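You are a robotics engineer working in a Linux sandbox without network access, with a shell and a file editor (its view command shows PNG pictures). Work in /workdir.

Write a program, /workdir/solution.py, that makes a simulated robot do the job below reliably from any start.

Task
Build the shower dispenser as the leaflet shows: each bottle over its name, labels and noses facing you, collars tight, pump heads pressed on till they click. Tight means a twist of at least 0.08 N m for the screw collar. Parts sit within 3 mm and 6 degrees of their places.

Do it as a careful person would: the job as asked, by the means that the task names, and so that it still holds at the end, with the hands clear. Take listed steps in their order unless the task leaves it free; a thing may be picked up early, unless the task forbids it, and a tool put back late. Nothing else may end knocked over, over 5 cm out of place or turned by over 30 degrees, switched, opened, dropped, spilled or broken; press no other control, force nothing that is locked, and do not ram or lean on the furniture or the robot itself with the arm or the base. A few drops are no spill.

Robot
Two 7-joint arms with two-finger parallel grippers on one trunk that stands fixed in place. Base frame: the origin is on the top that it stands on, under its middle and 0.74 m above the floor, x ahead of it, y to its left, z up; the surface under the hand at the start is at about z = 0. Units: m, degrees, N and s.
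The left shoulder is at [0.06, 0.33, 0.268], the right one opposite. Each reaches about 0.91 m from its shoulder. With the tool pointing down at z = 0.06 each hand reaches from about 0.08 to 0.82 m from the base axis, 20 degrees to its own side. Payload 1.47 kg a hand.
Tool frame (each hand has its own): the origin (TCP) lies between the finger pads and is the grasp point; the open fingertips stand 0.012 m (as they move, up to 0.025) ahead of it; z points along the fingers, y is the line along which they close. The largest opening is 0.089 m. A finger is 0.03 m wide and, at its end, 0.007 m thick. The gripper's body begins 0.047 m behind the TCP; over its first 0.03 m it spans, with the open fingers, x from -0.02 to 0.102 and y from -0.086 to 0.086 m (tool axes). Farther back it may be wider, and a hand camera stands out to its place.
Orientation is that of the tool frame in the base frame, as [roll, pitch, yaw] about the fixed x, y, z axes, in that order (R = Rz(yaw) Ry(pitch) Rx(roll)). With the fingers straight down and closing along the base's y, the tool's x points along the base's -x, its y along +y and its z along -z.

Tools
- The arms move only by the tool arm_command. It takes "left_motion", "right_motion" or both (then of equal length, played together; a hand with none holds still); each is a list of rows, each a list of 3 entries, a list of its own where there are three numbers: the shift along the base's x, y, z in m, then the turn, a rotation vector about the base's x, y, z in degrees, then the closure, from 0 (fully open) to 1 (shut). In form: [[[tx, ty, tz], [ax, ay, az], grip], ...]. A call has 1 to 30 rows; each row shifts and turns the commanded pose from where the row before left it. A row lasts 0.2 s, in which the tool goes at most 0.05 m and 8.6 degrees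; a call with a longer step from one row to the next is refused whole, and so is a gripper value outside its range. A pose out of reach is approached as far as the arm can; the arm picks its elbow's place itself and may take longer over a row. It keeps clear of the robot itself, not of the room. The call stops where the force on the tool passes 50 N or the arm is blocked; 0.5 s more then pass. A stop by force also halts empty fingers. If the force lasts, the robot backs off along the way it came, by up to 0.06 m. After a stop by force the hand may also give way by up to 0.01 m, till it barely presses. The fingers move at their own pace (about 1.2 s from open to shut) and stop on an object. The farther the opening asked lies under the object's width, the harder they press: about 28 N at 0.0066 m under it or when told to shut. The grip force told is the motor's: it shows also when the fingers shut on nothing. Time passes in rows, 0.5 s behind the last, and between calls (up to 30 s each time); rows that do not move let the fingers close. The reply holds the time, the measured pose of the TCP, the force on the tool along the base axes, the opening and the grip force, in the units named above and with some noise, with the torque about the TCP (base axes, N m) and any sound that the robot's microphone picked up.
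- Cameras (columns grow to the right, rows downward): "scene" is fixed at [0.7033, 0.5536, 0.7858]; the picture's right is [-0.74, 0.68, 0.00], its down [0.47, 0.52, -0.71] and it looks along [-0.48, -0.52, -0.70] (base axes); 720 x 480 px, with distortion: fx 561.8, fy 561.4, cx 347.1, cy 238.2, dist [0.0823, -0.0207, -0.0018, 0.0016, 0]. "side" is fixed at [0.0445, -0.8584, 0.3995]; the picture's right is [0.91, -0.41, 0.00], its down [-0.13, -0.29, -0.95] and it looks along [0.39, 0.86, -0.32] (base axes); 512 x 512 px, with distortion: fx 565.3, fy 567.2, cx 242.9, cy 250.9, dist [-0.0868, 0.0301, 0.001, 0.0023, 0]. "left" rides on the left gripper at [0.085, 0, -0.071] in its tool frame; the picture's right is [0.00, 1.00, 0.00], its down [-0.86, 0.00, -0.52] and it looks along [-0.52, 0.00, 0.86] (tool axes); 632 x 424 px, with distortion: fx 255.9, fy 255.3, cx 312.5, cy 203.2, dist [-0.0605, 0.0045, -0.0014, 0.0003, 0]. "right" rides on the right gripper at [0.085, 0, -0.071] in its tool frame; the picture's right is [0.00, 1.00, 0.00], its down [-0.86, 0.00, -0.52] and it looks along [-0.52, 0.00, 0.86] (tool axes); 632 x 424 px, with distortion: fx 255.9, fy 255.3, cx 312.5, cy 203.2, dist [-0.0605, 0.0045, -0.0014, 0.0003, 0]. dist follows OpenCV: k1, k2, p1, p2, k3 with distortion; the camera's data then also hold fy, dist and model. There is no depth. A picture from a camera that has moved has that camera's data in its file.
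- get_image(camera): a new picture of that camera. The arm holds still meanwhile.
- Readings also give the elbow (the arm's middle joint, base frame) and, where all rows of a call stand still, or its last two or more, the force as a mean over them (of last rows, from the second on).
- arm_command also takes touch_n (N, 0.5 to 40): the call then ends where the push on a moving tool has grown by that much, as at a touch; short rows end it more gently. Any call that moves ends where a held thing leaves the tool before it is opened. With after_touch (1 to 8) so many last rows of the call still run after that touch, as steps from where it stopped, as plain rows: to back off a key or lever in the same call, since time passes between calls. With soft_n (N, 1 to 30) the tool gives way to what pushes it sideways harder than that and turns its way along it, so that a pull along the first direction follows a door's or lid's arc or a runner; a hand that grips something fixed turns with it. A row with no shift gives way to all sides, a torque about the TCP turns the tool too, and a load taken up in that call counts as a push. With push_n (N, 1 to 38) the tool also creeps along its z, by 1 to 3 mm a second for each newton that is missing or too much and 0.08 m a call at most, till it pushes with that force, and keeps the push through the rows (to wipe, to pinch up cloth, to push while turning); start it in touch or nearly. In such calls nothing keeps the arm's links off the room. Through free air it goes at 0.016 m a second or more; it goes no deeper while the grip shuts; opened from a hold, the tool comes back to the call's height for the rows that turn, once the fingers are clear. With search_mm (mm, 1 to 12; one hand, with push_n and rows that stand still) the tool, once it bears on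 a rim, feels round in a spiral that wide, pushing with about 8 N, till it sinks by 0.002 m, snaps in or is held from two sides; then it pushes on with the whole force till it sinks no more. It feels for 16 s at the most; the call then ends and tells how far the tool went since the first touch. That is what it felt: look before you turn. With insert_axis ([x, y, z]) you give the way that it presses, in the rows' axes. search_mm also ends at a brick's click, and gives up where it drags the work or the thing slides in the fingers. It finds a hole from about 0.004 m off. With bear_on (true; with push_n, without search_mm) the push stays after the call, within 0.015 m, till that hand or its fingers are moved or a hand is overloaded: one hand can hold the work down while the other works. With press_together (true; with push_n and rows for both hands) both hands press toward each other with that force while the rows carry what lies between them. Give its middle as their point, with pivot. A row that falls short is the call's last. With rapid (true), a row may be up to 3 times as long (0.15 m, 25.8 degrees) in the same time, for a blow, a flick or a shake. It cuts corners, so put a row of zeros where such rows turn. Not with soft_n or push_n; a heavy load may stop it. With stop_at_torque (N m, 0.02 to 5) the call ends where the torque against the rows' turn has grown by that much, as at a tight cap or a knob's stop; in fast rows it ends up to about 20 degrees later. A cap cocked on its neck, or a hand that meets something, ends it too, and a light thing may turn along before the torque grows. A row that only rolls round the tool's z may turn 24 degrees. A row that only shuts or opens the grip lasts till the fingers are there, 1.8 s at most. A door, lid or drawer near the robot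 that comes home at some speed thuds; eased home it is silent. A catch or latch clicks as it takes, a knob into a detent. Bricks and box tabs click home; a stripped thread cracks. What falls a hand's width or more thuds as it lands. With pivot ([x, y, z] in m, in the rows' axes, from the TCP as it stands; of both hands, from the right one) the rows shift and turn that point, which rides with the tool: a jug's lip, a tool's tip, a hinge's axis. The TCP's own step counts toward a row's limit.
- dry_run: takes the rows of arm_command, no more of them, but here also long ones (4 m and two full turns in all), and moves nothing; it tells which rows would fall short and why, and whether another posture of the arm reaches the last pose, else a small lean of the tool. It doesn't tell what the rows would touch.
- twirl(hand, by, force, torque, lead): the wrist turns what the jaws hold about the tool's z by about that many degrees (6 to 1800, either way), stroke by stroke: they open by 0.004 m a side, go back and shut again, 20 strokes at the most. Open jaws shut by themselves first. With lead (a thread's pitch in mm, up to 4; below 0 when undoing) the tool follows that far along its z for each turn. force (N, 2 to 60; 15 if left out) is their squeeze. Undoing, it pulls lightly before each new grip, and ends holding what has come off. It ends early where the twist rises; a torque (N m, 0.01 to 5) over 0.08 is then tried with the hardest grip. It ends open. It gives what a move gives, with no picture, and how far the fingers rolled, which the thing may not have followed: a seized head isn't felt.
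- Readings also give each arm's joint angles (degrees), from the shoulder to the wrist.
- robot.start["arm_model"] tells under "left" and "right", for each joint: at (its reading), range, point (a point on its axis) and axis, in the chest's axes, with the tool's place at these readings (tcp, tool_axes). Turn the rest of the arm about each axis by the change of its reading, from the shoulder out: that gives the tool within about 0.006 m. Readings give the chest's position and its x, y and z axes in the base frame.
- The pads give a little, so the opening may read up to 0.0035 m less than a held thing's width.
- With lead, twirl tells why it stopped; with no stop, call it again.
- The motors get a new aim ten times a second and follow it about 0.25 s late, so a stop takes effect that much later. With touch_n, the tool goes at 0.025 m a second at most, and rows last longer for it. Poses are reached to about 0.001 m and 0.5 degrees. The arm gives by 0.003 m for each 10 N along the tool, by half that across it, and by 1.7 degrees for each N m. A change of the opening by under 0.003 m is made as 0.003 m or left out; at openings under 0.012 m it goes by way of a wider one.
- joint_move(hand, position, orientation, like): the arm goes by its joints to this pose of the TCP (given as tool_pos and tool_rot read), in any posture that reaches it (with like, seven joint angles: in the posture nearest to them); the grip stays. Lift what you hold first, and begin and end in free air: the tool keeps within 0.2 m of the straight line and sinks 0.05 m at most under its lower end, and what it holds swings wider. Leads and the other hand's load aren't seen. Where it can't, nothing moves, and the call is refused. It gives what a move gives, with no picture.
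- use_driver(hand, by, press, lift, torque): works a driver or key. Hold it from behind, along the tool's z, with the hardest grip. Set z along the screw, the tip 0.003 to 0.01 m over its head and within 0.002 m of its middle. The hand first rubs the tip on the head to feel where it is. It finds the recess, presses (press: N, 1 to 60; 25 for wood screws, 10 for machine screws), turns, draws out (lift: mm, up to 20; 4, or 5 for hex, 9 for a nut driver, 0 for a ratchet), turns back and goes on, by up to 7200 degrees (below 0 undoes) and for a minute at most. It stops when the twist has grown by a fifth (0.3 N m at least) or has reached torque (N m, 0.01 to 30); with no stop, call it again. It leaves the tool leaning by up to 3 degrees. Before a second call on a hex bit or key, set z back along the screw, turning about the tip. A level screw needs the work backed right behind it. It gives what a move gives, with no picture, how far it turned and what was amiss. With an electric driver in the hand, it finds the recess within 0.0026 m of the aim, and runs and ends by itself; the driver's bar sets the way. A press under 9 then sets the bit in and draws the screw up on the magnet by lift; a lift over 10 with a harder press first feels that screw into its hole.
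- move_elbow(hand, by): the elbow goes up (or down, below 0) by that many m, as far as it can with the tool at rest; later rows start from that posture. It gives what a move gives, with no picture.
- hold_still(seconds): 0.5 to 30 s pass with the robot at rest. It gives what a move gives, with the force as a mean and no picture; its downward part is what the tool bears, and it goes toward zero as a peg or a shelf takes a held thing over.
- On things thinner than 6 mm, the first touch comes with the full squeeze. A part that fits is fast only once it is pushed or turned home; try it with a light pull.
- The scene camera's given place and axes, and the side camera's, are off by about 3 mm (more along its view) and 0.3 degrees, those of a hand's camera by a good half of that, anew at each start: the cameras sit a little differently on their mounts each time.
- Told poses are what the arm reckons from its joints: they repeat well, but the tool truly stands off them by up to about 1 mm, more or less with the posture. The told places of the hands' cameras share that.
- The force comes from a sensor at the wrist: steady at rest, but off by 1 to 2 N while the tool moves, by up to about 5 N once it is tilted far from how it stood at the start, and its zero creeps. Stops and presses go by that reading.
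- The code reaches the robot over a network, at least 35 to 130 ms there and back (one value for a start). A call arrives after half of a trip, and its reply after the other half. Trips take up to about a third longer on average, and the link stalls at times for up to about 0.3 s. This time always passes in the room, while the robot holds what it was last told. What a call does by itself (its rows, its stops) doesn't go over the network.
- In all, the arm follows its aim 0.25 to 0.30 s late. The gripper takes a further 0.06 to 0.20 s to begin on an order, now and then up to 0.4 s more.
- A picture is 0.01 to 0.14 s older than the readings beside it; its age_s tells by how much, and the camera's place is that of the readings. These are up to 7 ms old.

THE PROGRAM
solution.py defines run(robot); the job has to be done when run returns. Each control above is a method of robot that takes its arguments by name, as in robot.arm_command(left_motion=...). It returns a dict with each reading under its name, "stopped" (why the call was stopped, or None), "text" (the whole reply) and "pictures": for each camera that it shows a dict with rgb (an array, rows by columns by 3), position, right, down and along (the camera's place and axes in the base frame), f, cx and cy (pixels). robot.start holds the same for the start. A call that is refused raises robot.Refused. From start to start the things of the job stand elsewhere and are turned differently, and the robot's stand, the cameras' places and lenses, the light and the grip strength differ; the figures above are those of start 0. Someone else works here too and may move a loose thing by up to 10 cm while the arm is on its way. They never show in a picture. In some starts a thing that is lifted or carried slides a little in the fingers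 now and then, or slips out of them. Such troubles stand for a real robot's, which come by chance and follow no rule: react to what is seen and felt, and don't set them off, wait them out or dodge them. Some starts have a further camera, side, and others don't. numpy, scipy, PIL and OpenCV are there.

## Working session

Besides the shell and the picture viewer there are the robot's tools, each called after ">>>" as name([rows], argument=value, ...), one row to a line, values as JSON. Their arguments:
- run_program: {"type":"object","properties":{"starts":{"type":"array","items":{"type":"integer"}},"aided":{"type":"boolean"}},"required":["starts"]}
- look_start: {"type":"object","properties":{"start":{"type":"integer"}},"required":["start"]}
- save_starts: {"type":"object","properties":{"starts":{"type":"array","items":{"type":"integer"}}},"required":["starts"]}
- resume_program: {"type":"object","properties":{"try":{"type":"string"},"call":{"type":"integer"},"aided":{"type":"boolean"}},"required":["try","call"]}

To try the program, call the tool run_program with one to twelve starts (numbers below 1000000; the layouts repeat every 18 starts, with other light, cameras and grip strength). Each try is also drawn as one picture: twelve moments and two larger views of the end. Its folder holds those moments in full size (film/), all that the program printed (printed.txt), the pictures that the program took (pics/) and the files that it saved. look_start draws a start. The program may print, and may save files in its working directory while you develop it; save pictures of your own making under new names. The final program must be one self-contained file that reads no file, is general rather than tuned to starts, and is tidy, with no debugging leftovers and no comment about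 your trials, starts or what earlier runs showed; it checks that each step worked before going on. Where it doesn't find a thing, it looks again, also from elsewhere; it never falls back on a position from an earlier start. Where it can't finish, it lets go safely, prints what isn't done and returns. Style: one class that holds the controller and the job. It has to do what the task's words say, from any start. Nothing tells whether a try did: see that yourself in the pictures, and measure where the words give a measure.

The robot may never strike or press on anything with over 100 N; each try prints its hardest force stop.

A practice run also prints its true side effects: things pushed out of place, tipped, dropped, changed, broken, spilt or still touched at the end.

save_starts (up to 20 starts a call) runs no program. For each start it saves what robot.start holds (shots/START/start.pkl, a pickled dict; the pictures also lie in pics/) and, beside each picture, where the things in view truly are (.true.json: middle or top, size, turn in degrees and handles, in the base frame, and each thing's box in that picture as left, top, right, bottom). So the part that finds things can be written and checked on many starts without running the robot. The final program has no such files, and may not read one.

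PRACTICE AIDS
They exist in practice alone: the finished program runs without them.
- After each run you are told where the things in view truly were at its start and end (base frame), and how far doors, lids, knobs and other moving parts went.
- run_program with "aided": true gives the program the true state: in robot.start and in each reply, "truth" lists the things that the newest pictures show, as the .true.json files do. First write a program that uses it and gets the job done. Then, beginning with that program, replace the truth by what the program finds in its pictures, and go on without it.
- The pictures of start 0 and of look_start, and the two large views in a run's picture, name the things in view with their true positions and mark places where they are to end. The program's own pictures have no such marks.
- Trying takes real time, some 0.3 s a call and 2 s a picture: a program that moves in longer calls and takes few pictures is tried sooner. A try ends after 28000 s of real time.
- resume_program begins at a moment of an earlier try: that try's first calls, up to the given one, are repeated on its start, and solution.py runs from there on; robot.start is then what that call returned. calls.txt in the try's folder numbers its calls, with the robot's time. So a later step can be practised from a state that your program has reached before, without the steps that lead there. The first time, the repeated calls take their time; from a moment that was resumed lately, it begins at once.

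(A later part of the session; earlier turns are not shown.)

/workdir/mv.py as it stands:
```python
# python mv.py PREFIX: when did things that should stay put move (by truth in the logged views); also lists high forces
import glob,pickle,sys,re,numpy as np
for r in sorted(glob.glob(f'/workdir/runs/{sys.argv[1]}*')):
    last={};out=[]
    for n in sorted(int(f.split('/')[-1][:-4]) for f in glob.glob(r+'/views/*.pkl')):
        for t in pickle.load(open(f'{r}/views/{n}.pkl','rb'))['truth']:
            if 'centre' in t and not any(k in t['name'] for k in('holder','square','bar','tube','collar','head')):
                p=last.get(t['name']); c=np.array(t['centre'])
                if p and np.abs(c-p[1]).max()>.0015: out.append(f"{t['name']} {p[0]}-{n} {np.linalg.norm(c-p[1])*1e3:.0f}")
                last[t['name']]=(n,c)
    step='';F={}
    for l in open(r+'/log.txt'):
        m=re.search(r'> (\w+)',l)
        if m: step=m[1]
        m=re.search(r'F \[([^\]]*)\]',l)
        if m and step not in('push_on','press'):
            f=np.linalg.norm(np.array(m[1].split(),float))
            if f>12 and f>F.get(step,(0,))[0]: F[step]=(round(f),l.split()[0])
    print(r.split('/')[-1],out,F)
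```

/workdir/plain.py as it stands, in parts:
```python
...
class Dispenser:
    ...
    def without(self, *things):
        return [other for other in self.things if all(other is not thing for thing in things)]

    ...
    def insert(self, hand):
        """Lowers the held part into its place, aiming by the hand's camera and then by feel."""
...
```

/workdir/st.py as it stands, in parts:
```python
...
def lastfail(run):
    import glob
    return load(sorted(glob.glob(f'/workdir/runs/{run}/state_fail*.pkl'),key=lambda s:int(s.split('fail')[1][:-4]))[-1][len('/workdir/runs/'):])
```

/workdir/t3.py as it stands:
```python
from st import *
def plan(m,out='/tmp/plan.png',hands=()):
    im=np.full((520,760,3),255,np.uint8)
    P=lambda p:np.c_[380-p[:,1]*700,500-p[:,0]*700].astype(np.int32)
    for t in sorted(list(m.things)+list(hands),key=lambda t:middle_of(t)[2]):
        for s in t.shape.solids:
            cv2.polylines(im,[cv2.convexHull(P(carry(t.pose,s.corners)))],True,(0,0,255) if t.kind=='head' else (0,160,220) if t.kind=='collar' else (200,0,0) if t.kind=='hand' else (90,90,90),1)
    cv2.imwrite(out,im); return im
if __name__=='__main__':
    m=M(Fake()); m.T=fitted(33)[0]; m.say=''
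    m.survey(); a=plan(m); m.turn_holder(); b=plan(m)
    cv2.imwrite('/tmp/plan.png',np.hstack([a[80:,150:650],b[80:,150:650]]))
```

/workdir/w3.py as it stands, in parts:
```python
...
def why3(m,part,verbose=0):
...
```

```bash
cd /workdir && cat src/d_arm.py; cat dev.py x4.py; sed -n 258,270p src/g_job.py
```

```text
def partner(hand):
    return HANDS[1 - HANDS.index(hand)]


def arm_model(start, hand):
    model = start["arm_model"][hand]
    chest, tool = shift(start["chest position"]), shift(model["tcp"])
    chest[:3, :3], tool[:3, :3] = np.transpose(start["chest axes"]), np.transpose(model["tool_axes"])
    return Record(at=np.array(model["at"]), limits=np.array(model["range"]), points=carry(chest, model["point"]),
                  axes=unit(model["axis"] @ chest[:3, :3].T), tool=chest @ tool)


def forward(arm, joints):
    """The tool's pose and each joint's point and axis at some joint angles."""
    frame, points, axes = np.eye(4), [], []
    for point, axis, by in zip(arm.points, arm.axes, joints - arm.at):
        points.append(carry(frame, point))
        axes.append(frame[:3, :3] @ axis)
        step = turn(axis, by)
        step[:3, 3] = point - step[:3, :3] @ point
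        frame = frame @ step
    return frame @ arm.tool, np.array(points), np.array(axes)


def forearm(points, axes):
    return new_thing("limb", along(points[5], axes[4] * (axes[4] @ (points[3] - points[5]))))


def posture(arm, goal, near=None):
    """Joint angles for a tool pose, near the given ones or else with the elbow up; None if there are none."""
    if near is None:
        joints = np.array([heading(goal[:3, 3] - arm.points[0]) * arm.axes[0, 2], -10, 0, 125, 0, 60, 0.0])
        frame, _, axes = forward(arm, joints)
        joints[6] = heading([frame[:3, 0] @ goal[:3, 0], np.cross(frame[:3, 0], goal[:3, 0]) @ axes[6]])
    else:
        joints = near.copy()
    ease = np.array([1, 1, 0.15, 1, 1, 1, 1])
    for _ in range(50):
        frame, points, axes = forward(arm, joints)
        offset, spin = change(frame, goal)
        error = np.r_[offset, 0.3 * np.radians(spin)]
        if np.linalg.norm(error) < 5e-4:
            joints = wrap(joints) if near is None else joints
            spare = np.minimum(joints - arm.limits[:, 0], arm.limits[:, 1] - joints)
            return joints if (spare > (8, 5, 5, 4, 8, 5, 8)).all() and joints[3] > 25 else None
        slopes = np.vstack([np.cross(axes, frame[:3, 3] - points).T, 0.3 * axes.T]) * ease
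        step = np.degrees(ease * (slopes.T @ np.linalg.solve(slopes @ slopes.T + 2e-4 * np.eye(6), error)))
        joints = joints + step * min(1, 30 / np.abs(step).max())
    return None


def ways_up(tool):
    """Directions in which a tool may rise: straight up, back along its fingers, or out from the robot."""
    return Z, Z - 1.4 * tool[:3, 2] * (1, 1, 0), Z + 0.7 * X


def grips(final, cost, width, contacts, bites, closings, tilts=(0,), asides=(0,)):
    """Ways to grip a part across its axis, from millimetres and degrees; the first of each kind are the best.

    The bite is how far the fingertips reach past the place of contact. A final grip is one that the part
    can be fitted with.
    """
    ways = []
    for place, bite, closing, tilt, aside in itertools.product(contacts, bites, closings, tilts, asides):
        contact = shift(np.array(place) * MM) @ down(closing - 90, tilt)
        ways.append(Record(final=final, rest=None, width=width * MM, contact=contact,
                           frame=contact @ shift(aside * MM, 0, bite * MM - fingertip(width * MM)),
                           cost=cost + (place != contacts[0]) + (bites[0] - bite) / 6 + abs(aside) / 20))
    return ways


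ROUND, SQUARE, LEANS = range(0, 360, 15), range(0, 360, 90), range(-30, 31, 10)
STEEP, FROM_BELOW = (-55, -42, 42, 55), (*range(70, 140, 15), 160, 180, -160, *range(-70, -140, -15))
BAR_PLACES = [(x, 0, 4) for x in (0, -66, 66)]
GRIPS = {
    **dict.fromkeys(BOTTLES, grips(True, 0, 46, [(0, 0, 100)], (23,), (90, 270), (0, 12, -12))
                    + grips(False, 0, 46, [(0, 0, 100)], (23,), (0, 180))
                    + grips(False, 1, 46, [(0, 0, z) for z in (70, 85, 55)], (9, 3, -6), SQUARE, (30, -30, *STEEP))
                    + grips(False, 4, 46, [(0, 0, 82)], (12, -2), SQUARE, (70, -70, 80, -80, 90, -90))),
    "bar": grips(True, 0, 40, BAR_PLACES, (9, 6.5, 4.5, 2.3, 1.3, 0.3), (90, 270), LEANS[1:-1])
    + grips(True, 1, 40, BAR_PLACES, (0,), (90, 270), (30, -30, 38, -38)),
    "pump": grips(True, 0, 14, [(0, 0, 9)], (4.5,), ROUND) + grips(False, 0, 15, [(0, 0, -16)], (4, 1), ROUND, FROM_BELOW, (0, 4, -4)),
    "collar": grips(True, 0, 32, [(0, 0, 15)], (12, 9, 6, 3), ROUND, LEANS) + grips(False, 0, 32, [(0, 0, 18)], (5, 2), ROUND, STEEP)
    + grips(False, 0, 32, [(0, 0, 5)], (5, 2), ROUND, FROM_BELOW, (0, 9, -9)),
    "head": grips(True, 0, 24, [(0, 0, 17)], (13, 9, 6, 3.5), (0, 180), LEANS)
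    + grips(True, 0.5, 24, [(0, 0, 17)], (8, 3.5), (20, -20, 160, 200), LEANS)
    + grips(False, 0, 24, [(0, 0, 17)], (4, 1), (0, 20, 40, -20, -40, 180, 160, 140, 200, 220), (*LEANS, *STEEP), (0, 8, -8))
    + grips(False, 0, 16, [(0, 0, 5)], (4.5, 2), ROUND, FROM_BELOW, (0, 6, -6, 10, -10)),
}
PINCH_LEANS = [*itertools.product((0, 15, -15, 28, -28, 40, -40), (0, 15, -15, 28, -28), (0,)), (52, 0, 0), (-52, 0, 0),
               (-63, 0, 0), *itertools.product((9, -9), (0, 9, -9), (9, -9))]
ACROSS = (90, -90, 75, -75, 105, -105, 60, -60, 120, -120)
LONG_PINCHES = {
    **dict.fromkeys(BOTTLES, grips(False, 12, 46, [(0, 0, z) for z in (55, 35, 75, 18, 90)], (9, -4, -12), SQUARE, ACROSS)
                    + grips(False, 18, 21.6, [(0, 0, 122)], (8, 3), ROUND, ACROSS[:6])),
    "bar": grips(False, 12, 40, [(x, 0, 4) for x in (95, -95, 117, -117)], (6.5, 2.3, 0), (90, 270), LEANS),
    "pump": [grip for width, z in ((15, -20), (7.5, 31), (5, -52), (5, -80), (5, -108))
             for grip in grips(False, 12 + abs(z) / 30, width, [(0, 0, z)], (3, 1), ROUND, ACROSS[:6])],
}


def pinches(part):
    """Rough grips on a part, whichever way it lies: good enough to lay it down elsewhere."""
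    rest = moved(part.pose, -np.r_[middle_of(part)[:2], carry(part.pose, part.shape.corners)[:, 2].min()])
    if part.kind in LONG_PINCHES:
        return [Record(**{**vars(grip), "rest": rest}) for grip in LONG_PINCHES[part.kind]]
    ways = []
    level = shift(part.shape.middle * Z) @ inverse(moved(rest, -rest[:3, 3])) @ turn(Z, heading(rest[:3, 2]))
    for closing, (pitch, roll, aside) in itertools.product(range(10, 360, 20), PINCH_LEANS):
        yaw, pitch, roll = (closing, pitch, roll) + bool(part.failures) * CHANCE.uniform(-1, 1, 3) * (10, 6, 4)
        axes = level @ down(yaw, pitch) @ turn(X, roll) @ shift(np.clip(aside - pitch / 4, -10, 10) * MM, 0, 0)
        local = carry(inverse(axes), part.shape.skin)
        _, span, depth = local[abs(local[:, 0]) < 0.017].T
        width, contact = np.ptp(span), axes @ shift(0, (span.min() + span.max()) / 2, 0)
        needed = max(depth[abs(span - end) < 0.001].min() for end in (span.min(), span.max()))
        ways += [Record(final=False, rest=rest, width=width, contact=contact, cost=5 + (width - bite) / 0.003 + abs(aside) / 9,
                        frame=contact @ shift(0, 0, bite - fingertip(width)))
                 for bite in (0.005, 0.002, -0.002, -0.004) if width < 0.036 and bite > min(needed + 0.003, 0.001)]
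    return ways


def lift_of(part):
    """How far a part has to be lifted straight up to come free."""
    return 0.135 if part.kind == "pump" else 0.012


def floor_room(things, points):
    """How far points lie from the footprints of some things."""
    cell, corner = 0.004, np.array([-0.1, -0.6])
    taken = np.zeros((225, 300), np.uint8)
    taken[0, 0] = 1
    for thing in things:
        for piece in thing.shape.solids:
            footprint = ((carry(thing.pose, piece.corners)[:, :2] - corner) / cell).round().astype(np.int32)
            cv2.fillConvexPoly(taken, cv2.convexHull(footprint[:, ::-1].copy()), 1)
    room = cell * (ndimage.distance_transform_edt(1 - taken) - ndimage.distance_transform_edt(taken))
    return ndimage.map_coordinates(room, np.moveaxis((points - corner) / cell, -1, 0), order=1, cval=-1)


def slide_path(holder, obstacles):
    """Poses by which the holder slides, with the most room, till it stands well with its names to the robot."""
    steps, yaws = np.arange(-12, 13) * 0.015, FACING + np.arange(0, 360, 10)
    places = holder.pose[:2, 3] + np.stack(np.meshgrid(steps, steps, indexing="ij"), -1)
    spots = np.stack(np.meshgrid(np.linspace(-0.125, 0.125, 15), np.linspace(-0.045, 0.045, 5), 0), -1).reshape(-1, 3)
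    covered = np.array([places[:, :, None] + carry(turn(Z, yaw), spots)[:, :2] for yaw in yaws])
    least = floor_room(obstacles, covered).min(-1)
    beyond = np.maximum(abs(places - (0.36, 0)) - (0.05, 0.08), 0).sum(-1)
    price = 1 + (np.maximum(0.025 - least, 0) / 0.006) ** 2 + 100 * np.maximum(beyond - 0.08, 0)
    price[:, (0, -1)] = price[:, :, (0, -1)] = np.inf
    ending = np.full(price.shape, np.inf)
    ending[0] = 300 * beyond + 150 * np.maximum(0.05 - least[0], 0)
    for kinds, wanted in ((("collar", "head"), 0.11), (BOTTLES + ("leaflet",), 0.07)):
        room = floor_room([thing for thing in obstacles if thing.kind in kinds], covered[0]).min(-1)
        ending[0] += (np.maximum(wanted - room, 0) / 0.012) ** 2
    moves = [sign * axis for axis in np.eye(3, dtype=int) for sign in (1, -1)]
    total = ending
    for _ in range(80):
        total = np.minimum.reduce([total] + [np.roll(total + price, -move, (0, 1, 2)) for move in moves])
    path = [np.array([round((heading(holder.pose[:3, 0]) - FACING) / 10) % 36, 12, 12])]
    while total[tuple(path[-1])] < ending[tuple(path[-1])]:
        path.append(min(((path[-1] + move) % price.shape for move in moves),
                        key=lambda node: total[tuple(node)] + price[tuple(node)]))
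    return [shift(*places[i, j], 0) @ turn(Z, yaws[k]) for k, i, j in path]




# ---- development logging (not part of the final program)
import pickle, time, traceback, copy, os
np.set_printoptions(linewidth=200, precision=1, suppress=True)
KIND={'slate holder':'holder','square green bottle':'green','square cream bottle':'cream','square brown bottle':'brown','locking bar':'bar','dip-tube pump':'pump','screw collar':'collar','pump head':'head','dispenser leaflet':'leaflet','pump board':'pump board','bottle board':'bottle board'}
class Spy:
    def __init__(s, robot):
        s.r=robot; s.start=robot.start; s.Refused=robot.Refused; s.truth=[]; s.n=0; s.t=0; s.f=open('log.txt','w'); s.depth=0; s.shot=None
    def log(s,*a):
        print(f'{s.n:4d} {s.t:5.0f} '+' '*s.depth+' '.join(str(x) for x in a),file=s.f,flush=True)
    def __getattr__(s,name):
        def go(**k):
            s.n+=1
            try: r=getattr(s.r,name)(**k)
            except s.Refused as e:
                s.log('REFUSED',name,str(e)[:200]); raise
            if name=='get_image':
                T=r.get('truth') or []; s.truth=T['things'] if isinstance(T,dict) else T; s.shot=r['pictures'][k['camera']]['rgb']
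            elif name!='dry_run':
                s.t=r['time']; h=k.get('hand') or ('left' if 'left_motion' in k else 'right')
                extra=[l for l in r['text'].split('\n') if l and not l.startswith(('left_','right_','left j','right j','chest','time','stopped','truth'))]
                opt={a:b for a,b in k.items() if a not in('left_motion','right_motion','hand','position','orientation','like','insert_axis')}
                s.log('.',name[:5],h[0],opt or '','p',np.array(r[h+'_tool_pos'])*1e3,'F',np.array(r[h+'_force']),'o %.1f'%(r[h+'_opening']*1e3),(r['stopped'] or '')[:90],' | '.join(extra)[:300])
            return r
        return go
def show(t,spy=None):
    s=f'{t.kind} {middle_of(t)*1e3} y{heading(t.pose[:3,0]):.1f} t{angle(t.pose[:3,2],Z):.1f} q{t.quality:.2f}'
    c=[o for o in (spy.truth if spy else []) if KIND.get(o['name'])==t.kind and 'centre' in o]
    if c:
        o=min(c,key=lambda o:np.linalg.norm(middle_of(t)-o['centre']))
        s+=f" ERR {(middle_of(t)-o['centre'])*1e3} dy{wrap(heading(t.pose[:3,0])-o.get('yaw',0)) if t.shape.symmetry else 0:.1f} truetilt {o.get('tilt')}"
    return s
def brief(a,spy=None):
    if isinstance(a,Record) and hasattr(a,'quality'): return show(a,spy)
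    if isinstance(a,Record) and hasattr(a,'grip'): return f"way({getattr(a,'hand','')} fin={a.final} open={a.opening:.3f} cost={getattr(a,'cost',0):.1f} dir={a.grip.frame[:3,2]*10})"
    if isinstance(a,(str,int,bool)): return str(a)
    if isinstance(a,float): return f'{a:.3f}'
    return ''
class Dev(Dispenser):
    def picture(s,hand):
        v=Dispenser.picture(s,hand); v.n=s.robot.n; v.truth=s.robot.truth; os.makedirs('views',exist_ok=True)
        d={k:x for k,x in vars(v).items() if k not in('maps','image','arms')}
        d.update(jpg=cv2.imencode('.png',s.robot.shot)[1],tool=s.tool(hand),open=s.opening(hand),tint=np.median(s.tints[hand] or [TABLE_TINT],axis=0),
                 arms=[(a.kind,a.pose,s.opening(hand if i==0 else partner(hand))) for i,a in enumerate(v.arms)],state=state(s))
        pickle.dump(d,open(f'views/{v.n}.pkl','wb')); s.robot.log('. picture',hand[0]); return v
def state(s):
    ix=lambda t:next((i for i,o in enumerate(s.things) if o is t),None)
    return dict(things=[{k:copy.copy(x) for k,x in vars(t).items() if k!='shape'} for t in s.things],holder=ix(s.holder),trims=dict(s.trims),tints=copy.deepcopy(s.tints),closure=dict(s.closure),
                loads={h:{**vars(l),'thing':ix(l.thing)} for h,l in s.loads.items()},surveys=s.surveys,sides=s.sides,cloths=s.cloths,calibrated=s.calibrated,now={k:x for k,x in s.now.items() if k not in('pictures','text','truth')})
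def traced(name):
    f=getattr(Dispenser,name)
    def g(s,*a,**k):
        spy=s.robot; LASTQ[0]=0; t0=time.process_time(); quiet=name in('measure','check_load','adopt','settle','read_label','way_to_grip','holder_grip','bear_down')
        if not quiet: spy.log('>',name,*[x for x in map(brief,a) if x]); pickle.dump(state(s),open(f'state_{name}.pkl','wb'))
        before=[(x.pose.copy()) for x in a if isinstance(x,Record) and hasattr(x,'quality')]
        if name=='check_load': before=[s.loads[a[0]].offset.copy()]
        spy.depth+=1
        try: r=f(s,*a,**k)
        except RuntimeError as e:
            if not hasattr(e,'told'): e.told=1; spy.log('!!',name,e); pickle.dump(state(s),open(f'state_fail{spy.n}.pkl','wb'))
            raise
        finally: spy.depth-=1
        cpu=f'cpu{time.process_time()-t0:.0f}'
        if name=='check_load': l=s.loads[a[0]]; d=change(before[0],l.offset); spy.log('<',name,f'q{r:.2f} d',d[0]*1e3,d[1],show(l.thing,spy))
        elif name=='measure': d=change(before[0],a[0].pose); spy.log('<',name,'d',d[0]*1e3,d[1],f'q{LASTQ[0]:.2f}',show(a[0],spy))
        elif name in('calibrate','find_things'): spy.log('<',name,cpu,*[f'{h} {change(np.eye(4),t)[0]*1e3} {change(np.eye(4),t)[1]*10}' for h,t in s.trims.items()])
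        elif name in('study','adopt','read_label','tighten'): spy.log('<',name,cpu,show(a[0],spy),r if r is not None else '')
        elif name in('way_to_grip','bear_down'): spy.log('<',name,cpu,brief(r))
        elif name=='holder_grip': spy.log('<',name,cpu,r[0],r[2],'of',len(a[0]),'end',a[0][-1][:2,3]*1e3)
        return r
    setattr(Dev,name,g)
for name in 'survey find_things adopt calibrate study read_label measure check_load way_to_grip take set_down hand_over holder_grip slide_holder insert bear_down push_on tighten twirl press aim_nose make_room do_step'.split():
    if hasattr(Dispenser,name): traced(name)
LASTQ=[0]; _fit=fit
def fit(*a,**k):
    r=_fit(*a,**k); LASTQ[0]=max(LASTQ[0],r[0]); return r
def run(robot):
    spy=Spy(robot); t0=time.time()
    try: Dev(spy).run()
    except Exception:
        spy.log('CRASH',traceback.format_exc()); print(traceback.format_exc()[-500:])
    spy.log('END real %.0f cpu %.0f'%(time.time()-t0,time.process_time()))
DROPS={'104':['pump'],'105':['pump'],'106':['pump','collar'],'107':['collar'],'108':['collar','head'],'109':['pump']}.get(os.getcwd().rstrip('/').split('start')[-1].split('/')[0],[])
_ins=Dev.insert
def _insert(s,hand):
    k=s.loads[hand].thing.kind
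    if k in DROPS:
        DROPS.remove(k); s.robot.log('DROP',k); t=s.tool(hand); t[:2,3]+=0.45*(s.holder.pose[:2,3]-t[:2,3])-(0.03,0); t[2,3]=0.33 if k=='pump' else 0.2
        s.travel(hand,t); s.jaws(hand,0.06); s.jaws(hand,0)
    return _ins(s,hand)
Dev.insert=_insert

    def place_holder(self):
        """Slides the holder round on the table till it has room and its names face the robot."""
        for hand in list(self.loads):
            self.set_down(hand)
        self.make_room(slide_path(self.holder, self.without(self.holder))[-1])
        for _ in range(7):
            path = slide_path(self.holder, self.without(self.holder))
            if alike(self.holder.pose, path[-1], 0.04, 2):
                return self.make_room(self.holder.pose)
            self.slide_holder(path)
        raise RuntimeError("the holder doesn't face the robot")
```

```bash
cd /workdir
cat lg.sh su.sh; sh lg.sh 020_start104 '!!' 0 0 170 30
```

```text
# sh lg.sh run pattern before after [width]
grep -v picture runs/$1/log.txt | sed 's/  */ /g;s/: the force on the tool.*//;s/arm_c //;s/truetilt/tt/;s/{.touch_n.: \([0-9]\)}/T\1/;s/\. / /g;s/stopped in row/st/;s/ (.* hand)//;s/{.touch_n.: \([0-9]*\)}/T\1/' | grep -m${6:-1} -B$3 -A$4 -- "$2" | cut -c1-${5:-150}
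# sh su.sh runprefix : troubles and long events per try
for f in runs/$1*/log.txt; do echo "$(echo $f | cut -d/ -f2): $(grep -h '!!\|CRASH\|REFUSED' $f | awk '{$2="";$3="";print}' | cut -c1-70 | tr '\n' ';' | sed 's/  */ /g') searches $(grep -c search_mm $f) $(tail -1 $f | cut -c1-40)"; done
 124 334 !! set_down the green slipped out of the left hand
--
 164 413 !! set_down the brown slipped out of the left hand
--
 268 609 !! do_step there is no loose green or cream or brown
--
 293 647 !! do_step there is no loose green or cream or brown
--
 315 690 !! do_step there is no loose green or cream or brown
--
 337 731 !! do_step there is no loose green or cream or brown
--
 359 772 !! do_step there is no loose green or cream or brown
--
 381 812 !! do_step there is no loose green or cream or brown
--
 403 856 !! do_step there is no loose green or cream or brown
--
 425 898 !! do_step there is no loose green or cream or brown
```

```bash
cd /workdir && sh lg.sh 020_start104 'green slipped' 18 0 170 1; echo ....; sh lg.sh 020_start104 'brown slipped' 22 0 170 1
```

```text
 109 304  joint l p [536.3 270.1 177.8] F [-0.4 -0.3 -0.1] o 88.8 
 111 306  l p [535.4 270 217.9] F [-0.2 -0.3 -0.4] o 88.8 
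 112 310  joint l p [480.7 222.8 153.4] F [ 0 -0.5 0 ] o 88.8 
 113 310 < study cpu2 green [505.9 247.1 61.8] y-91.1 t46.3 q0.60 ERR [-1.1 0.1 -0.2] dy179.9 tt 46 
 113 310 < way_to_grip cpu0 way(left fin=False open=0.070 cost=6.4 dir=[-0 8.2 -5.7])
 113 310 > take green [505.9 247.1 61.8] y-91.1 t46.3 q0.60 way(left fin=False open=0.070 cost=6.4 dir=[-0 8.2 -5.7])
 114 314  l p [481.7 223.2 153.7] F [-0.2 -0.4 -0.1] o 70.0 
 115 317  joint l p [495 248.2 187.2] F [-0.1 0 -0.4] o 70.0 
 116 318  l p [494.8 248.1 146.3] F [-0.1 -0.1 -0.3] o 70.0 
 117 318 < measure d [-0.3 -0.4 0 ] [0 0 0.2] q0.60 green [505.7 246.8 61.8] y-90.9 t46.3 q0.60 ERR [-1.3 -0.2 -0.2] dy-179.9 tt 46
 118 319  l p [496.7 247.5 136.7] F [-0.1 -0.1 0 ] o 70.0 
 119 325  l T5 p [505.4 247.1 76.9] F [-0.3 0.3 0 ] o 70.0 
 120 328  l p [505.5 247 77.1] F [-0.2 0.2 0.1] o 46.0 
 121 328  l p [505.5 247 88.7] F [-0.3 -0.2 -0.5] o 46.0 
 121 328 > set_down left
 122 330  l p [505 247.6 129.1] F [-0.4 -0.2 -0.6] o 46.0 
 123 333  joint l p [227.1 516.7 238.2] F [0.1 0 0.2] o 40.8 heard: thud
 124 334  l p [227.2 516.4 236.4] F [0.1 0.1 0.4] o 19.2 st 1: the held thing left the tool; the commanded pose is now the 
 124 334 !! set_down the green slipped out of the left hand
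....
 148 372 > find_things
 148 372 < adopt cpu0 green [130 445.7 22.9] y-74.9 t89.8 q0.65 ERR [ 0 -0.3 -0.1] dy-179.9 tt 90 
 148 372 < find_things cpu7 left [ 0.6 -1 1.8] [-0.6 1.3 -2.1] right [-0.7 -0 -3.6] [-1.2 1.1 -0.9]
 148 372 > do_step
 148 372 > study brown [506.1 358.9 23 ] y-61.0 t90.1 q0.60
 149 382  joint l p [468.6 366.7 124.5] F [-0.3 -0.2 -0.3] o 88.8 
 151 386  joint l p [523.2 351.8 124.3] F [-0.3 0 -0.4] o 88.8 
 153 390  joint l p [468.8 337.7 124.7] F [-0.2 0.2 -0.1] o 88.8 
 154 390 < study cpu2 brown [506.1 358.7 22.5] y-61.0 t90.1 q0.60 ERR [-0.9 -0.3 -0.5] dy-86.0 tt 90 
 154 390 < way_to_grip cpu1 way(left fin=False open=0.070 cost=10.4 dir=[ 0 8.2 -5.7])
 154 390 > take brown [506.1 358.7 22.5] y-61.0 t90.1 q0.60 way(left fin=False open=0.070 cost=10.4 dir=[ 0 8.2 -5.7])
 155 394  l p [468.9 337.6 124.7] F [-0.3 0.2 -0.2] o 70.0 
 156 396  joint l p [550.6 383.4 91 ] F [-0.2 -0.8 0 ] o 70.0 
 157 396 < measure d [-0.1 0.6 0 ] [-0 -0 0.2] q0.62 brown [505.9 359.5 22.5] y-60.8 t90.1 q0.60 ERR [-1.1 0.5 -0.5] dy-85.8 tt 90
 158 397  l p [545.2 382.8 83.8] F [-0.5 0 -0.1] o 70.0 
 159 403  l T5 p [515.1 364.5 35.1] F [-0.2 -0.2 -0.1] o 70.0 
 160 404  l T5 p [514.2 364.3 34.2] F [ 0.1 -0.3 -0.2] o 70.0 
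 161 406  l p [514.1 364.1 34.4] F [0.3 0 0 ] o 46.0 
 162 407  l p [513.8 363.7 46.4] F [-0.3 0.1 -0.5] o 46.0 
 162 407 > set_down left
 163 409  l p [513.4 364 85.7] F [-0.2 0 -0.9] o 46.0 
 164 413  joint l p [287.8 515.4 197.2] F [-0.2 0.1 0 ] o 12.0 stopped: the held thing left the tool; the commanded pose is now the measured heard: thud
 164 413 !! set_down the brown slipped out of the left hand
```

```bash
cd /workdir && sh lg.sh 020_start113 '!!' 0 0 120 30 | grep -v '^--'; cat w3.py; cat rs.py; cat sv.py
```

```text
 23 36 !! survey a cream wasn't found
 382 924 !! study a collar isn't where it seemed to be
 454 1153 !! do_step there is no loose collar
 485 1217 !! do_step there is no way to grip a collar
 509 1286 !! do_step there is no loose collar
 537 1356 !! do_step there is no way to grip a collar
 561 1428 !! do_step there is no loose collar
 589 1498 !! do_step there is no way to grip a collar
 613 1568 !! do_step there is no loose collar
 641 1639 !! do_step there is no way to grip a collar
import sys; sys.path.insert(0,'/workdir')
from st import *
from t3 import plan
import collections
def why3(m,part,verbose=0):
  others=m.without(part); print('part',part.kind,middle_of(part)*1e3,'z',part.pose[:3,2]*10,'x',part.pose[:3,0]*10)
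  for hand in HANDS:
    C=collections.Counter()
    for grip in GRIPS[part.kind]+pinches(part):
        tool=part.pose@grip.frame; tag='P' if grip.rest is not None else 'F' if grip.final else 'N'
        if angle(tool[:3,2],-Z)>=(62 if grip.rest is None else 70): continue
        shut=new_hand(tool,grip.width+.002); skin=carry(tool,shut.shape.skin)
        if skin[:,2].min()<.0005: r='table'
        elif min(gap([part],skin).min(),gap([shut],carry(part.pose,part.shape.skin)).min())<0: r='self'
        elif clearance([shut],others)<.002: r='hits '+min(others,key=lambda o:clearance([shut],[o])).kind
        elif posture(m.arms[hand],tool) is None: r='ik'
        elif m.stance(hand,tool,grip.width,others)==-1: r='forearm'
        elif m.stance(hand,tool,grip.width,others)<.002: r='closed'
        elif m.stance(hand,tool@shift(0,0,-.07),grip.width+.02,m.things)<.004: r='back'
        elif not m.approach(hand,part,grip,others): r='open'
        elif C[tag+'nodetour']>3 or not m.detour(hand,part,inverse(grip.frame),grip): r='nodetour'
        else: r='OK'
        C[tag+r]+=1
    print(' ',hand,dict(sorted(C.items())))
if __name__=='__main__':
    m=lastfail(sys.argv[1])
    for part in [t for t in m.things if t.kind==sys.argv[2] and t.slot is None]: part.failures=0; why3(m,part)
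    plan(m)
# python rs.py RUN [k..]: repeats find_things offline on the k-th survey of a run
from st import *
import re,glob
def surveys(run):
    out=[];cur=None
    for l in open(f'/workdir/runs/{run}/log.txt'):
        if '> survey' in l: cur=[]
        elif '> find_things' in l and cur is not None: out.append(cur); cur=None
        elif cur is not None and '. picture' in l: cur.append(int(l.split()[0]))
    return out
def redo(run,ns):
    V=[view(run,n) for n in ns]; m=restore(M(Fake()),V[-1].state); old=list(m.things); t0=time.time(); m.find_things(V)
    T={(t['name'],tuple(t['centre'])):t for v in V for t in v.truth if 'centre' in t and t['name'] in KIND}.values()
    for t in m.things:
        if all(t is not o for o in old):
            c=[np.linalg.norm(middle_of(t)-o['centre']) for o in T if KIND[o['name']]==t.kind]
            print(' ',t.kind,middle_of(t)*1e3,'q%.2f'%t.quality,'err %.0f'%(1e3*min(c)) if c else '')
    print('  cpu %.0f'%(time.time()-t0)); return m,V
if __name__=='__main__':
    S=surveys(sys.argv[1])
    for k in sys.argv[2:]: print(k); redo(sys.argv[1],S[int(k)])
# python sv.py RUN:N[:kind] ... : logged views with the outlines of the known things -> /tmp/plan.png
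from core import *
import sys
ims=[]
for a in sys.argv[1:]:
    run,n,*k=a.split(':'); v=view(run,int(n)); im=np.ascontiguousarray(v.rgb[:,:,::-1])
    for t in v.things:
        if k and t.kind not in k: continue
        P,N,C=outline(t,v,[o for o in v.things if o is not t]+v.arms)
        for p in project(v,P): cv2.circle(im,(int(p[0]),int(p[1])),1,(255,0,255),-1)
    ims.append(cv2.resize(im[::-1,::-1],None,fx=.7,fy=.7,interpolation=cv2.INTER_AREA))
while len(ims)>3 and len(ims)%3: ims.append(ims[0]*0)
cv2.imwrite('/tmp/plan.png',np.vstack([np.hstack(ims[i:i+3]) for i in range(0,len(ims),3)]))
```

```bash
cd /workdir && cat st.py core.py t3.py | cut -c1-220; python w3.py 020_start113 collar; sh lg.sh 020_start113 'no way to grip a collar' 14 0 170 1
```

```text
from mock import *
import warnings; warnings.simplefilter('ignore')
def restore(m,st):
    m.things=things_of(st); m.holder=m.things[st['holder']] if st['holder'] is not None else None; m.trims=st['trims']; m.tints=st['tints']; m.closure=st['closure']; m.surveys=st['surveys']; m.calibrated=st['calibrated']
    m.loads={h:Record(**{**l,'thing':m.things[l['thing']]}) for h,l in st['loads'].items()}; m.now=st['now']; m.cloths=st.get('cloths',[]); m.sides=st.get('sides') or [-.55,.55]; return m
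def load(path):
    m=restore(M(Fake()),pickle.load(open('/workdir/runs/'+path,'rb'))); m.robot.now=m.now; m.say=''; return m
def why(m,p,n=4):
    o=m.without(p); print('part',p.kind,middle_of(p)*1e3,'z',p.pose[:3,2]*10,'x',p.pose[:3,0]*10)
    for h in m.hands_for(middle_of(p)):
        rows=[]
        for g in GRIPS[p.kind]:
            tool=p.pose@g.frame
            if angle(tool[:3,2],-Z)>=62: continue
            j=posture(m.arms[h],tool)
            if j is None: continue
            H=new_hand(tool,g.width+.006); sk=carry(tool,H.shape.skin)
            c=min([(sk[:,2].min(),'table')]+[(min(gap([t],sk).min(),gap([H],carry(t.pose,t.shape.skin)).min()),t.kind) for t in o])
            w=m.approach(h,p,g,o); nxt=''
            if w: nxt=str(bool(m.detour(h,p,inverse(g.frame),None)))
            rows.append((float(round(c[0]*1e3,1)),c[1],f'f{int(g.final)} t{angle(tool[:3,2],-Z):.0f} rel{angle(g.frame[:3,2],-Z):.0f} b{m.stance(h,tool@shift(0,0,-.07),g.width+.02,m.things)*1e3:.0f} {nxt}'))
        print(' ',h,len(rows),sorted(rows,reverse=True)[:n])
def why2(m,part):
    import collections
    others=m.without(part); print('part',part.kind,middle_of(part)*1e3,'z',part.pose[:3,2]*10,'x',part.pose[:3,0]*10)
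    for hand in HANDS:
        C=collections.Counter()
        for grip in GRIPS[part.kind]+pinches(part):
            tool=part.pose@grip.frame; tag='P' if grip.rest is not None else 'F' if grip.final else 'N'
            if angle(tool[:3,2],-Z)>=62: continue
            shut=new_hand(tool,grip.width+.002); skin=carry(tool,shut.shape.skin)
            if skin[:,2].min()<.002: r='table'
            elif min(gap([part],skin).min(),gap([shut],carry(part.pose,part.shape.skin)).min())<0: r='self'
            elif posture(m.arms[hand],tool) is None: r='ik'
            elif m.stance(hand,tool,grip.width,others)==-1: r='forearm'
            elif m.stance(hand,tool,grip.width,others)<.002: r='closed'
            elif m.stance(hand,tool@shift(0,0,-.07),grip.width+.02,m.things)<.004: r='back'
            elif m.stance(hand,moved(tool@shift(0,0,-.07),.14*Z),grip.width+.02,m.things)<.018: r='above'
            elif not m.approach(hand,part,grip,others): r='open'
            elif C[tag+'nodetour']>5: r='nodetour'
            elif not m.detour(hand,part,inverse(grip.frame),grip): r='nodetour'
            else: r='OK'
            C[tag+r]+=1
        print(' ',hand,dict(sorted(C.items())))
def lastfail(run):
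    import glob
    return load(sorted(glob.glob(f'/workdir/runs/{run}/state_fail*.pkl'),key=lambda s:int(s.split('fail')[1][:-4]))[-1][len('/workdir/runs/'):])
exec(open('/workdir/plain.py').read())
import pickle
np.set_printoptions(linewidth=200,precision=1,suppress=True)
KIND={'slate holder':'holder','square green bottle':'green','square cream bottle':'cream','square brown bottle':'brown','locking bar':'bar','dip-tube pump':'pump','screw collar':'collar','pump head':'head','dispenser lea
def mkview(v):
    p=v['pic']; cam=shift(p['position']); cam[:3,:3]=Rotation.from_matrix(np.array([p['right'],p['down'],p['along']]).T).as_matrix()
    tool=shift(v['pose'][0]); tool[:3,:3]=v['pose'][1]
    return Record(maps={},rgb=p['rgb'],image=cv2.GaussianBlur(p['rgb'].astype(np.float32),(0,0),.6),told=cam,camera=cam,inward=inverse(cam),focal=np.array([p['f'],p['fy']]),centre=np.array([p['cx'],p['cy']]),dist=np.arra
       arms=[new_hand(tool,v['open'])])
def truthings(T):
    out=[]
    for t in T:
        if t['name'] not in KIND: continue
        k=KIND[t['name']]; s=SHAPES[k]
        o=new_thing(k,shift(t['centre'])@turn(Z,t['yaw'])@shift(-s.middle)); vars(o).update(tilt=t['tilt'],centre=np.array(t['centre']),yaw=t['yaw']); out.append(o)
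    return out
def draw(view,things,others,c,half,size=300,rot=True,col=(255,0,255)):
    uv=project(view,np.array(c)); k=2*half/size
    M=np.array([[k,0,uv[0]-half],[0,k,uv[1]-half]])
    im=cv2.warpAffine(np.ascontiguousarray(view.rgb[:,:,::-1]),M,(size,size),flags=cv2.INTER_CUBIC|cv2.WARP_INVERSE_MAP)
    for t in things:
        P,N,C=outline(t,view,[o for o in others if o is not t]+view.arms)
        for p in (project(view,P)-uv+half)/k: cv2.circle(im,(int(p[0]*16),int(p[1]*16)),14,col,-1,cv2.LINE_AA,4)
    return im[::-1,::-1].copy() if rot else im
def fitted(n):
    D=pickle.load(open(f'/workdir/runs/009_start{n}/data.pkl','rb')); T=truthings(D['truth']); F=pickle.load(open(f'/workdir/v/fit{n}.pkl','rb'))
    for t,p,q in zip(T,F['poses'],F['q']): t.pose=p; t.q=q
    return T,F
def labelled(n):
    import ds
    D=ds.data(n); V=[mkview(v) for v in D['views']]; T,F=fitted(n)
    for v in V: v.camera=v.told@F['trims'][v.hand]; v.inward=inverse(v.camera)
    for h in HANDS:
        tint=np.median([t for t in (table_tint(v) for v in V[:10] if v.hand==h) if t is not None],axis=0)
        for v in V:
            if v.hand==h: v.image*=np.array([1.13,1.03,0.84])/tint
    return V,T
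def things_of(st):
    T=[Record(**t,shape=SHAPES[t['kind']]) for t in st['things']]; return T
def view(run,n):
    d=pickle.load(open(f'/workdir/runs/{run}/views/{n}.pkl','rb')); v=Record(**d); v.rgb=cv2.imdecode(v.jpg,1)
    v.image=cv2.GaussianBlur(v.rgb.astype(np.float32),(0,0),.6); v.maps=colour_maps(v.image*(TABLE_TINT/v.tint).astype(np.float32))
    v.arms=[new_hand(p,o) if k=='hand' else new_thing(k,p) for k,p,o in v.arms]; v.things=things_of(v.state); return v
from st import *
def plan(m,out='/tmp/plan.png',hands=()):
    im=np.full((520,760,3),255,np.uint8)
    P=lambda p:np.c_[380-p[:,1]*700,500-p[:,0]*700].astype(np.int32)
    for t in sorted(list(m.things)+list(hands),key=lambda t:middle_of(t)[2]):
        for s in t.shape.solids:
            cv2.polylines(im,[cv2.convexHull(P(carry(t.pose,s.corners)))],True,(0,0,255) if t.kind=='head' else (0,160,220) if t.kind=='collar' else (200,0,0) if t.kind=='hand' else (90,90,90),1)
    cv2.imwrite(out,im); return im
if __name__=='__main__':
    m=M(Fake()); m.T=fitted(33)[0]; m.say=''
    m.survey(); a=plan(m); m.turn_holder(); b=plan(m)
    cv2.imwrite('/tmp/plan.png',np.hstack([a[80:,150:650],b[80:,150:650]]))
part collar [ 386.2 -175.7   18.6] z [-0. -0. 10.] x [ 9.7 -2.5  0. ]
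  left {'Fhits leaflet': 7, 'Fhits pump board': 665, 'Nhits bar': 17, 'Nhits head': 6, 'Nhits holder': 1, 'Nhits leaflet': 20, 'Nhits pump': 6, 'Nhits pump board': 94, 'Ntable': 48, 'Phits bar': 27, 'Phits brown': 7, 'Phits collar': 4, 'Phits head': 23, 'Phits holder': 10, 'Phits leaflet': 67, 'Phits pump': 10, 'Phits pump board': 1526, 'Ptable': 72}
  right {'Fhits leaflet': 7, 'Fhits pump board': 665, 'Nhits bar': 17, 'Nhits head': 6, 'Nhits holder': 1, 'Nhits leaflet': 20, 'Nhits pump': 6, 'Nhits pump board': 94, 'Ntable': 48, 'Phits bar': 27, 'Phits brown': 7, 'Phits collar': 4, 'Phits head': 23, 'Phits holder': 10, 'Phits leaflet': 67, 'Phits pump': 10, 'Phits pump board': 1526, 'Ptable': 72}
 473 1186  joint r p [ 299.4 -120.1 360.1] F [1.1 0.5 0.1] o 88.4 
 475 1188  joint r p [ 499.4 -380.5 360.1] F [ 0.6 0 -0.2] o 88.4 
 477 1190  joint r p [ 279.3 -419.4 359.9] F [1 0.1 0.3] o 88.4 
 479 1193  joint r p [ 189.5 -560.2 360.4] F [ 0.9 0.6 -0.1] o 88.4 
 479 1193 > find_things
 479 1193 < adopt cpu0 collar [ 385.8 -175.2 18.6] y154.6 t1.0 q0.53 ERR [-0.2 0.8 -0.4] dy0.0 tt 0 
 479 1193 < find_things cpu12 left [2.7 0.1 3.4] [-1.7 0.3 0.5] right [0.6 1.2 6.1] [-1.4 0.3 1.5]
 479 1193 > do_step
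 479 1193 > study collar [ 385.8 -175.2 18.6] y154.6 t1.0 q0.53
 480 1209  joint r p [ 345.3 -244.2 190.9] F [0.8 0.3 0 ] o 88.4 
 482 1213  joint r p [ 440.5 -143.3 167.4] F [0.8 0.2 0.3] o 88.4 
 484 1217  joint r p [ 322.6 -174.6 167.3] F [0.9 0.6 0.2] o 88.4 
 485 1217 < study cpu2 collar [ 386.2 -176.1 18.7] y-14.5 t0.0 q0.42 ERR [ 0.2 -0.1 -0.3] dy0.0 tt 0 
 485 1217 < way_to_grip cpu28 
 485 1217 !! do_step there is no way to grip a collar
```

View /tmp/plan.png

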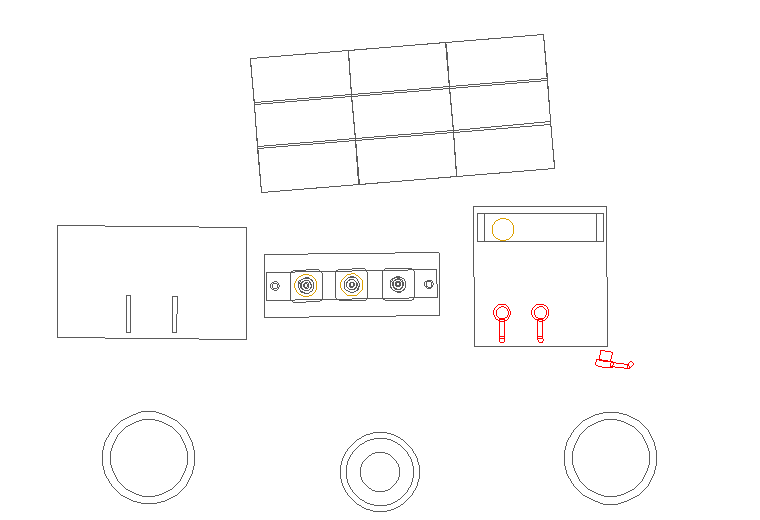

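```bash
cd /workdir && cat > /tmp/a.py <<'E'
import sys; sys.path.insert(0,'/workdir')
from w3 import *
m=lastfail('020_start113')
part=[t for t in m.things if t.kind=='collar' and t.slot is None][0]; part.failures=0
heads=[t for t in m.things if t.kind=='head']
m.things=m.without(*heads); why3(m,part)
E
python /tmp/a.py; python w3.py 020_start105 pump; cp /tmp/plan.png /tmp/p1.png;  python w3.py 020_start106 pump; python -c "
import cv2,numpy as np
cv2.imwrite('/tmp/plan.png',np.hstack([cv2.imread('/tmp/p1.png')[:,100:700],cv2.imread('/tmp/plan.png')[:,100:700]]))"
```

```text
part collar [ 386.2 -175.7   18.6] z [-0. -0. 10.] x [ 9.7 -2.5  0. ]
  left {'Fhits leaflet': 7, 'Fhits pump board': 665, 'Nhits bar': 17, 'Nhits holder': 1, 'Nhits leaflet': 20, 'Nhits pump': 6, 'Nhits pump board': 100, 'Ntable': 48, 'Pforearm': 1, 'Phits bar': 27, 'Phits brown': 7, 'Phits collar': 4, 'Phits holder': 10, 'Phits leaflet': 67, 'Phits pump': 10, 'Phits pump board': 1548, 'Ptable': 72}
  right {'Fhits leaflet': 7, 'Fhits pump board': 665, 'Nhits bar': 17, 'Nhits holder': 1, 'Nhits leaflet': 20, 'Nhits pump': 6, 'Nhits pump board': 100, 'Ntable': 48, 'Phits bar': 27, 'Phits brown': 7, 'Phits collar': 4, 'Phits holder': 10, 'Phits leaflet': 67, 'Phits pump': 10, 'Phits pump board': 1548, 'Pik': 1, 'Ptable': 72}
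part pump [306.7 -92.5   7.9] z [ 9.8 -1.9  0.8] x [ 2.1  9.6 -1.9]
  left {'Nhits bar': 16, 'Nhits brown': 2, 'Nhits holder': 8, 'Nhits leaflet': 1, 'Nhits pump board': 22, 'Nself': 40, 'Ntable': 367, 'Phits bar': 36, 'Phits brown': 16, 'Phits holder': 10, 'Phits leaflet': 26, 'Phits pump board': 46, 'Ptable': 406}
  right {'Nhits bar': 16, 'Nhits brown': 2, 'Nhits holder': 8, 'Nhits leaflet': 1, 'Nhits pump board': 22, 'Nself': 40, 'Ntable': 367, 'Phits bar': 36, 'Phits brown': 16, 'Phits holder': 10, 'Phits leaflet': 26, 'Phits pump board': 46, 'Ptable': 406}
part pump [309.1 -40.6   7.7] z [ 9.3 -3.7  0.6] x [3.6 9.3 1. ]
  left {'Nhits bar': 15, 'Nhits holder': 1, 'Nhits pump board': 22, 'Nself': 30, 'Ntable': 388, 'Phits bar': 29, 'Phits brown': 3, 'Phits holder': 3, 'Phits leaflet': 15, 'Phits pump board': 62, 'Ptable': 468}
  right {'Nhits bar': 15, 'Nhits holder': 1, 'Nhits pump board': 22, 'Nself': 30, 'Ntable': 388, 'Phits bar': 29, 'Phits brown': 3, 'Phits holder': 3, 'Phits leaflet': 15, 'Phits pump board': 62, 'Ptable': 468}
```

View /tmp/plan.png

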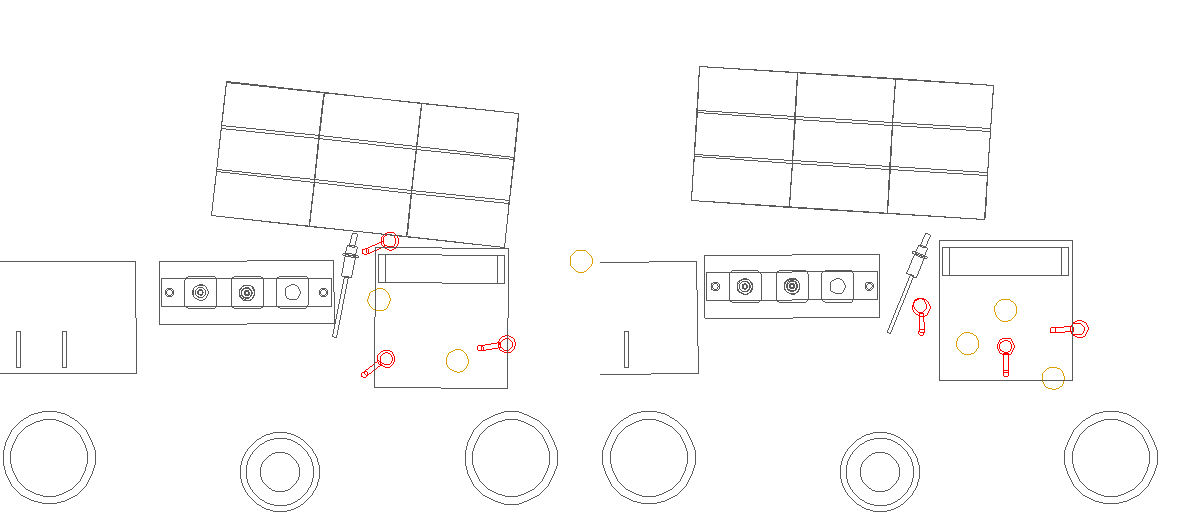

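```bash
cd /workdir && sh su.sh 020 | cut -c1-420; python mv.py 020 | cut -c1-200
```

```text
020_start104: 124 set_down the green slipped out of the left hand;164 set_down the brown slipped out of the left hand;204 joint_move it found no way there; nothing moved;230 joint_move it found no way there; nothing moved;268 do_step there is no loose green or cream or brown;293 do_step there is no loose green or cream or brown;315 do_step there is no loose green or cream or brown;337 do_step there is no loose green 
020_start105: 49 take the collar isn't where it was;284 do_step the pump slipped out of the right hand;384 take the left arm was stopped: stopped (left hand): the force on;414 do_step there is no way to grip a pump;444 do_step there is no way to grip a pump;474 do_step there is no way to grip a pump;504 do_step there is no way to grip a pump;534 do_step there is no way to grip a pump;564 do_step there is no way to gr
020_start106: 203 do_step the pump slipped out of the right hand;297 do_step there is no way to grip a pump;327 do_step there is no way to grip a pump;357 do_step there is no way to grip a pump;387 do_step there is no way to grip a pump;417 do_step there is no way to grip a pump;447 do_step there is no way to grip a pump;477 do_step there is no way to grip a pump;507 do_step there is no way to grip a pump; searches 0
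020_start107: 302 do_step the collar slipped out of the right hand;413 do_step there is no loose collar;438 do_step there is no loose collar;460 do_step there is no loose collar;482 do_step there is no loose collar;504 do_step there is no loose collar;526 do_step there is no loose collar;548 do_step there is no loose collar;570 do_step there is no loose collar; searches 0  570  1338 END real 2151 cpu 295
020_start108: 318 do_step the collar slipped out of the right hand;435 do_step there is no loose collar;460 do_step there is no loose collar;482 do_step there is no loose collar;504 do_step there is no loose collar;526 do_step there is no loose collar;548 do_step there is no loose collar;570 do_step there is no loose collar;592 do_step there is no loose collar; searches 0  592  1359 END real 2281 cpu 330
020_start109: 24 survey a collar wasn't found;233 do_step the pump slipped out of the right hand;518 joint_move it found no way there; nothing moved; searches 0  696  1515 END real 2527 cpu 256
020_start112:  searches 1  605  1444 END real 2397 cpu 224
020_start113: 23 survey a cream wasn't found;382 study a collar isn't where it seemed to be;454 do_step there is no loose collar;485 do_step there is no way to grip a collar;509 do_step there is no loose collar;537 do_step there is no way to grip a collar;561 do_step there is no loose collar;589 do_step there is no way to grip a collar;613 do_step there is no loose collar;641 do_step there is no way to grip a collar;
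020_start118: 677 aim_nose the head isn't where it was; searches 0  824  1794 END real 2838 cpu 281
020_start51: 122 insert the brown slipped out of the left hand;701 take the right hand didn't get hold of a head; searches 0  788  1885 END real 3151 cpu 438
020_start78: 176 joint_move it found no way there; nothing moved;360 take the right hand didn't get hold of a collar; searches 0  738  1647 END real 2669 cpu 269
020_start86: 171 set_down the brown slipped out of the left hand; searches 0  649  1546 END real 2593 cpu 266
020_start104 [] {'slide_holder': (16, '62')}
020_start105 ['yellow t-shirt 84-93 6', 'dispenser leaflet 381-388 158', 'pump board 381-388 9'] {}
020_start106 [] {'slide_holder': (17, '49')}
020_start107 [] {}
020_start108 [] {'slide_holder': (15, '50')}
020_start109 ['pump board 510-521 2'] {'slide_holder': (12, '73')}
020_start112 [] {}
020_start113 [] {'slide_holder': (15, '85')}
020_start118 ['pump board 643-651 7'] {'slide_holder': (17, '49')}
020_start51 ['yellow t-shirt 51-60 4'] {'slide_holder': (14, '87')}
020_start78 [] {'slide_holder': (13, '56'), 'aim_nose': (28, '658')}
020_start86 [] {'slide_holder': (12, '50')}
```

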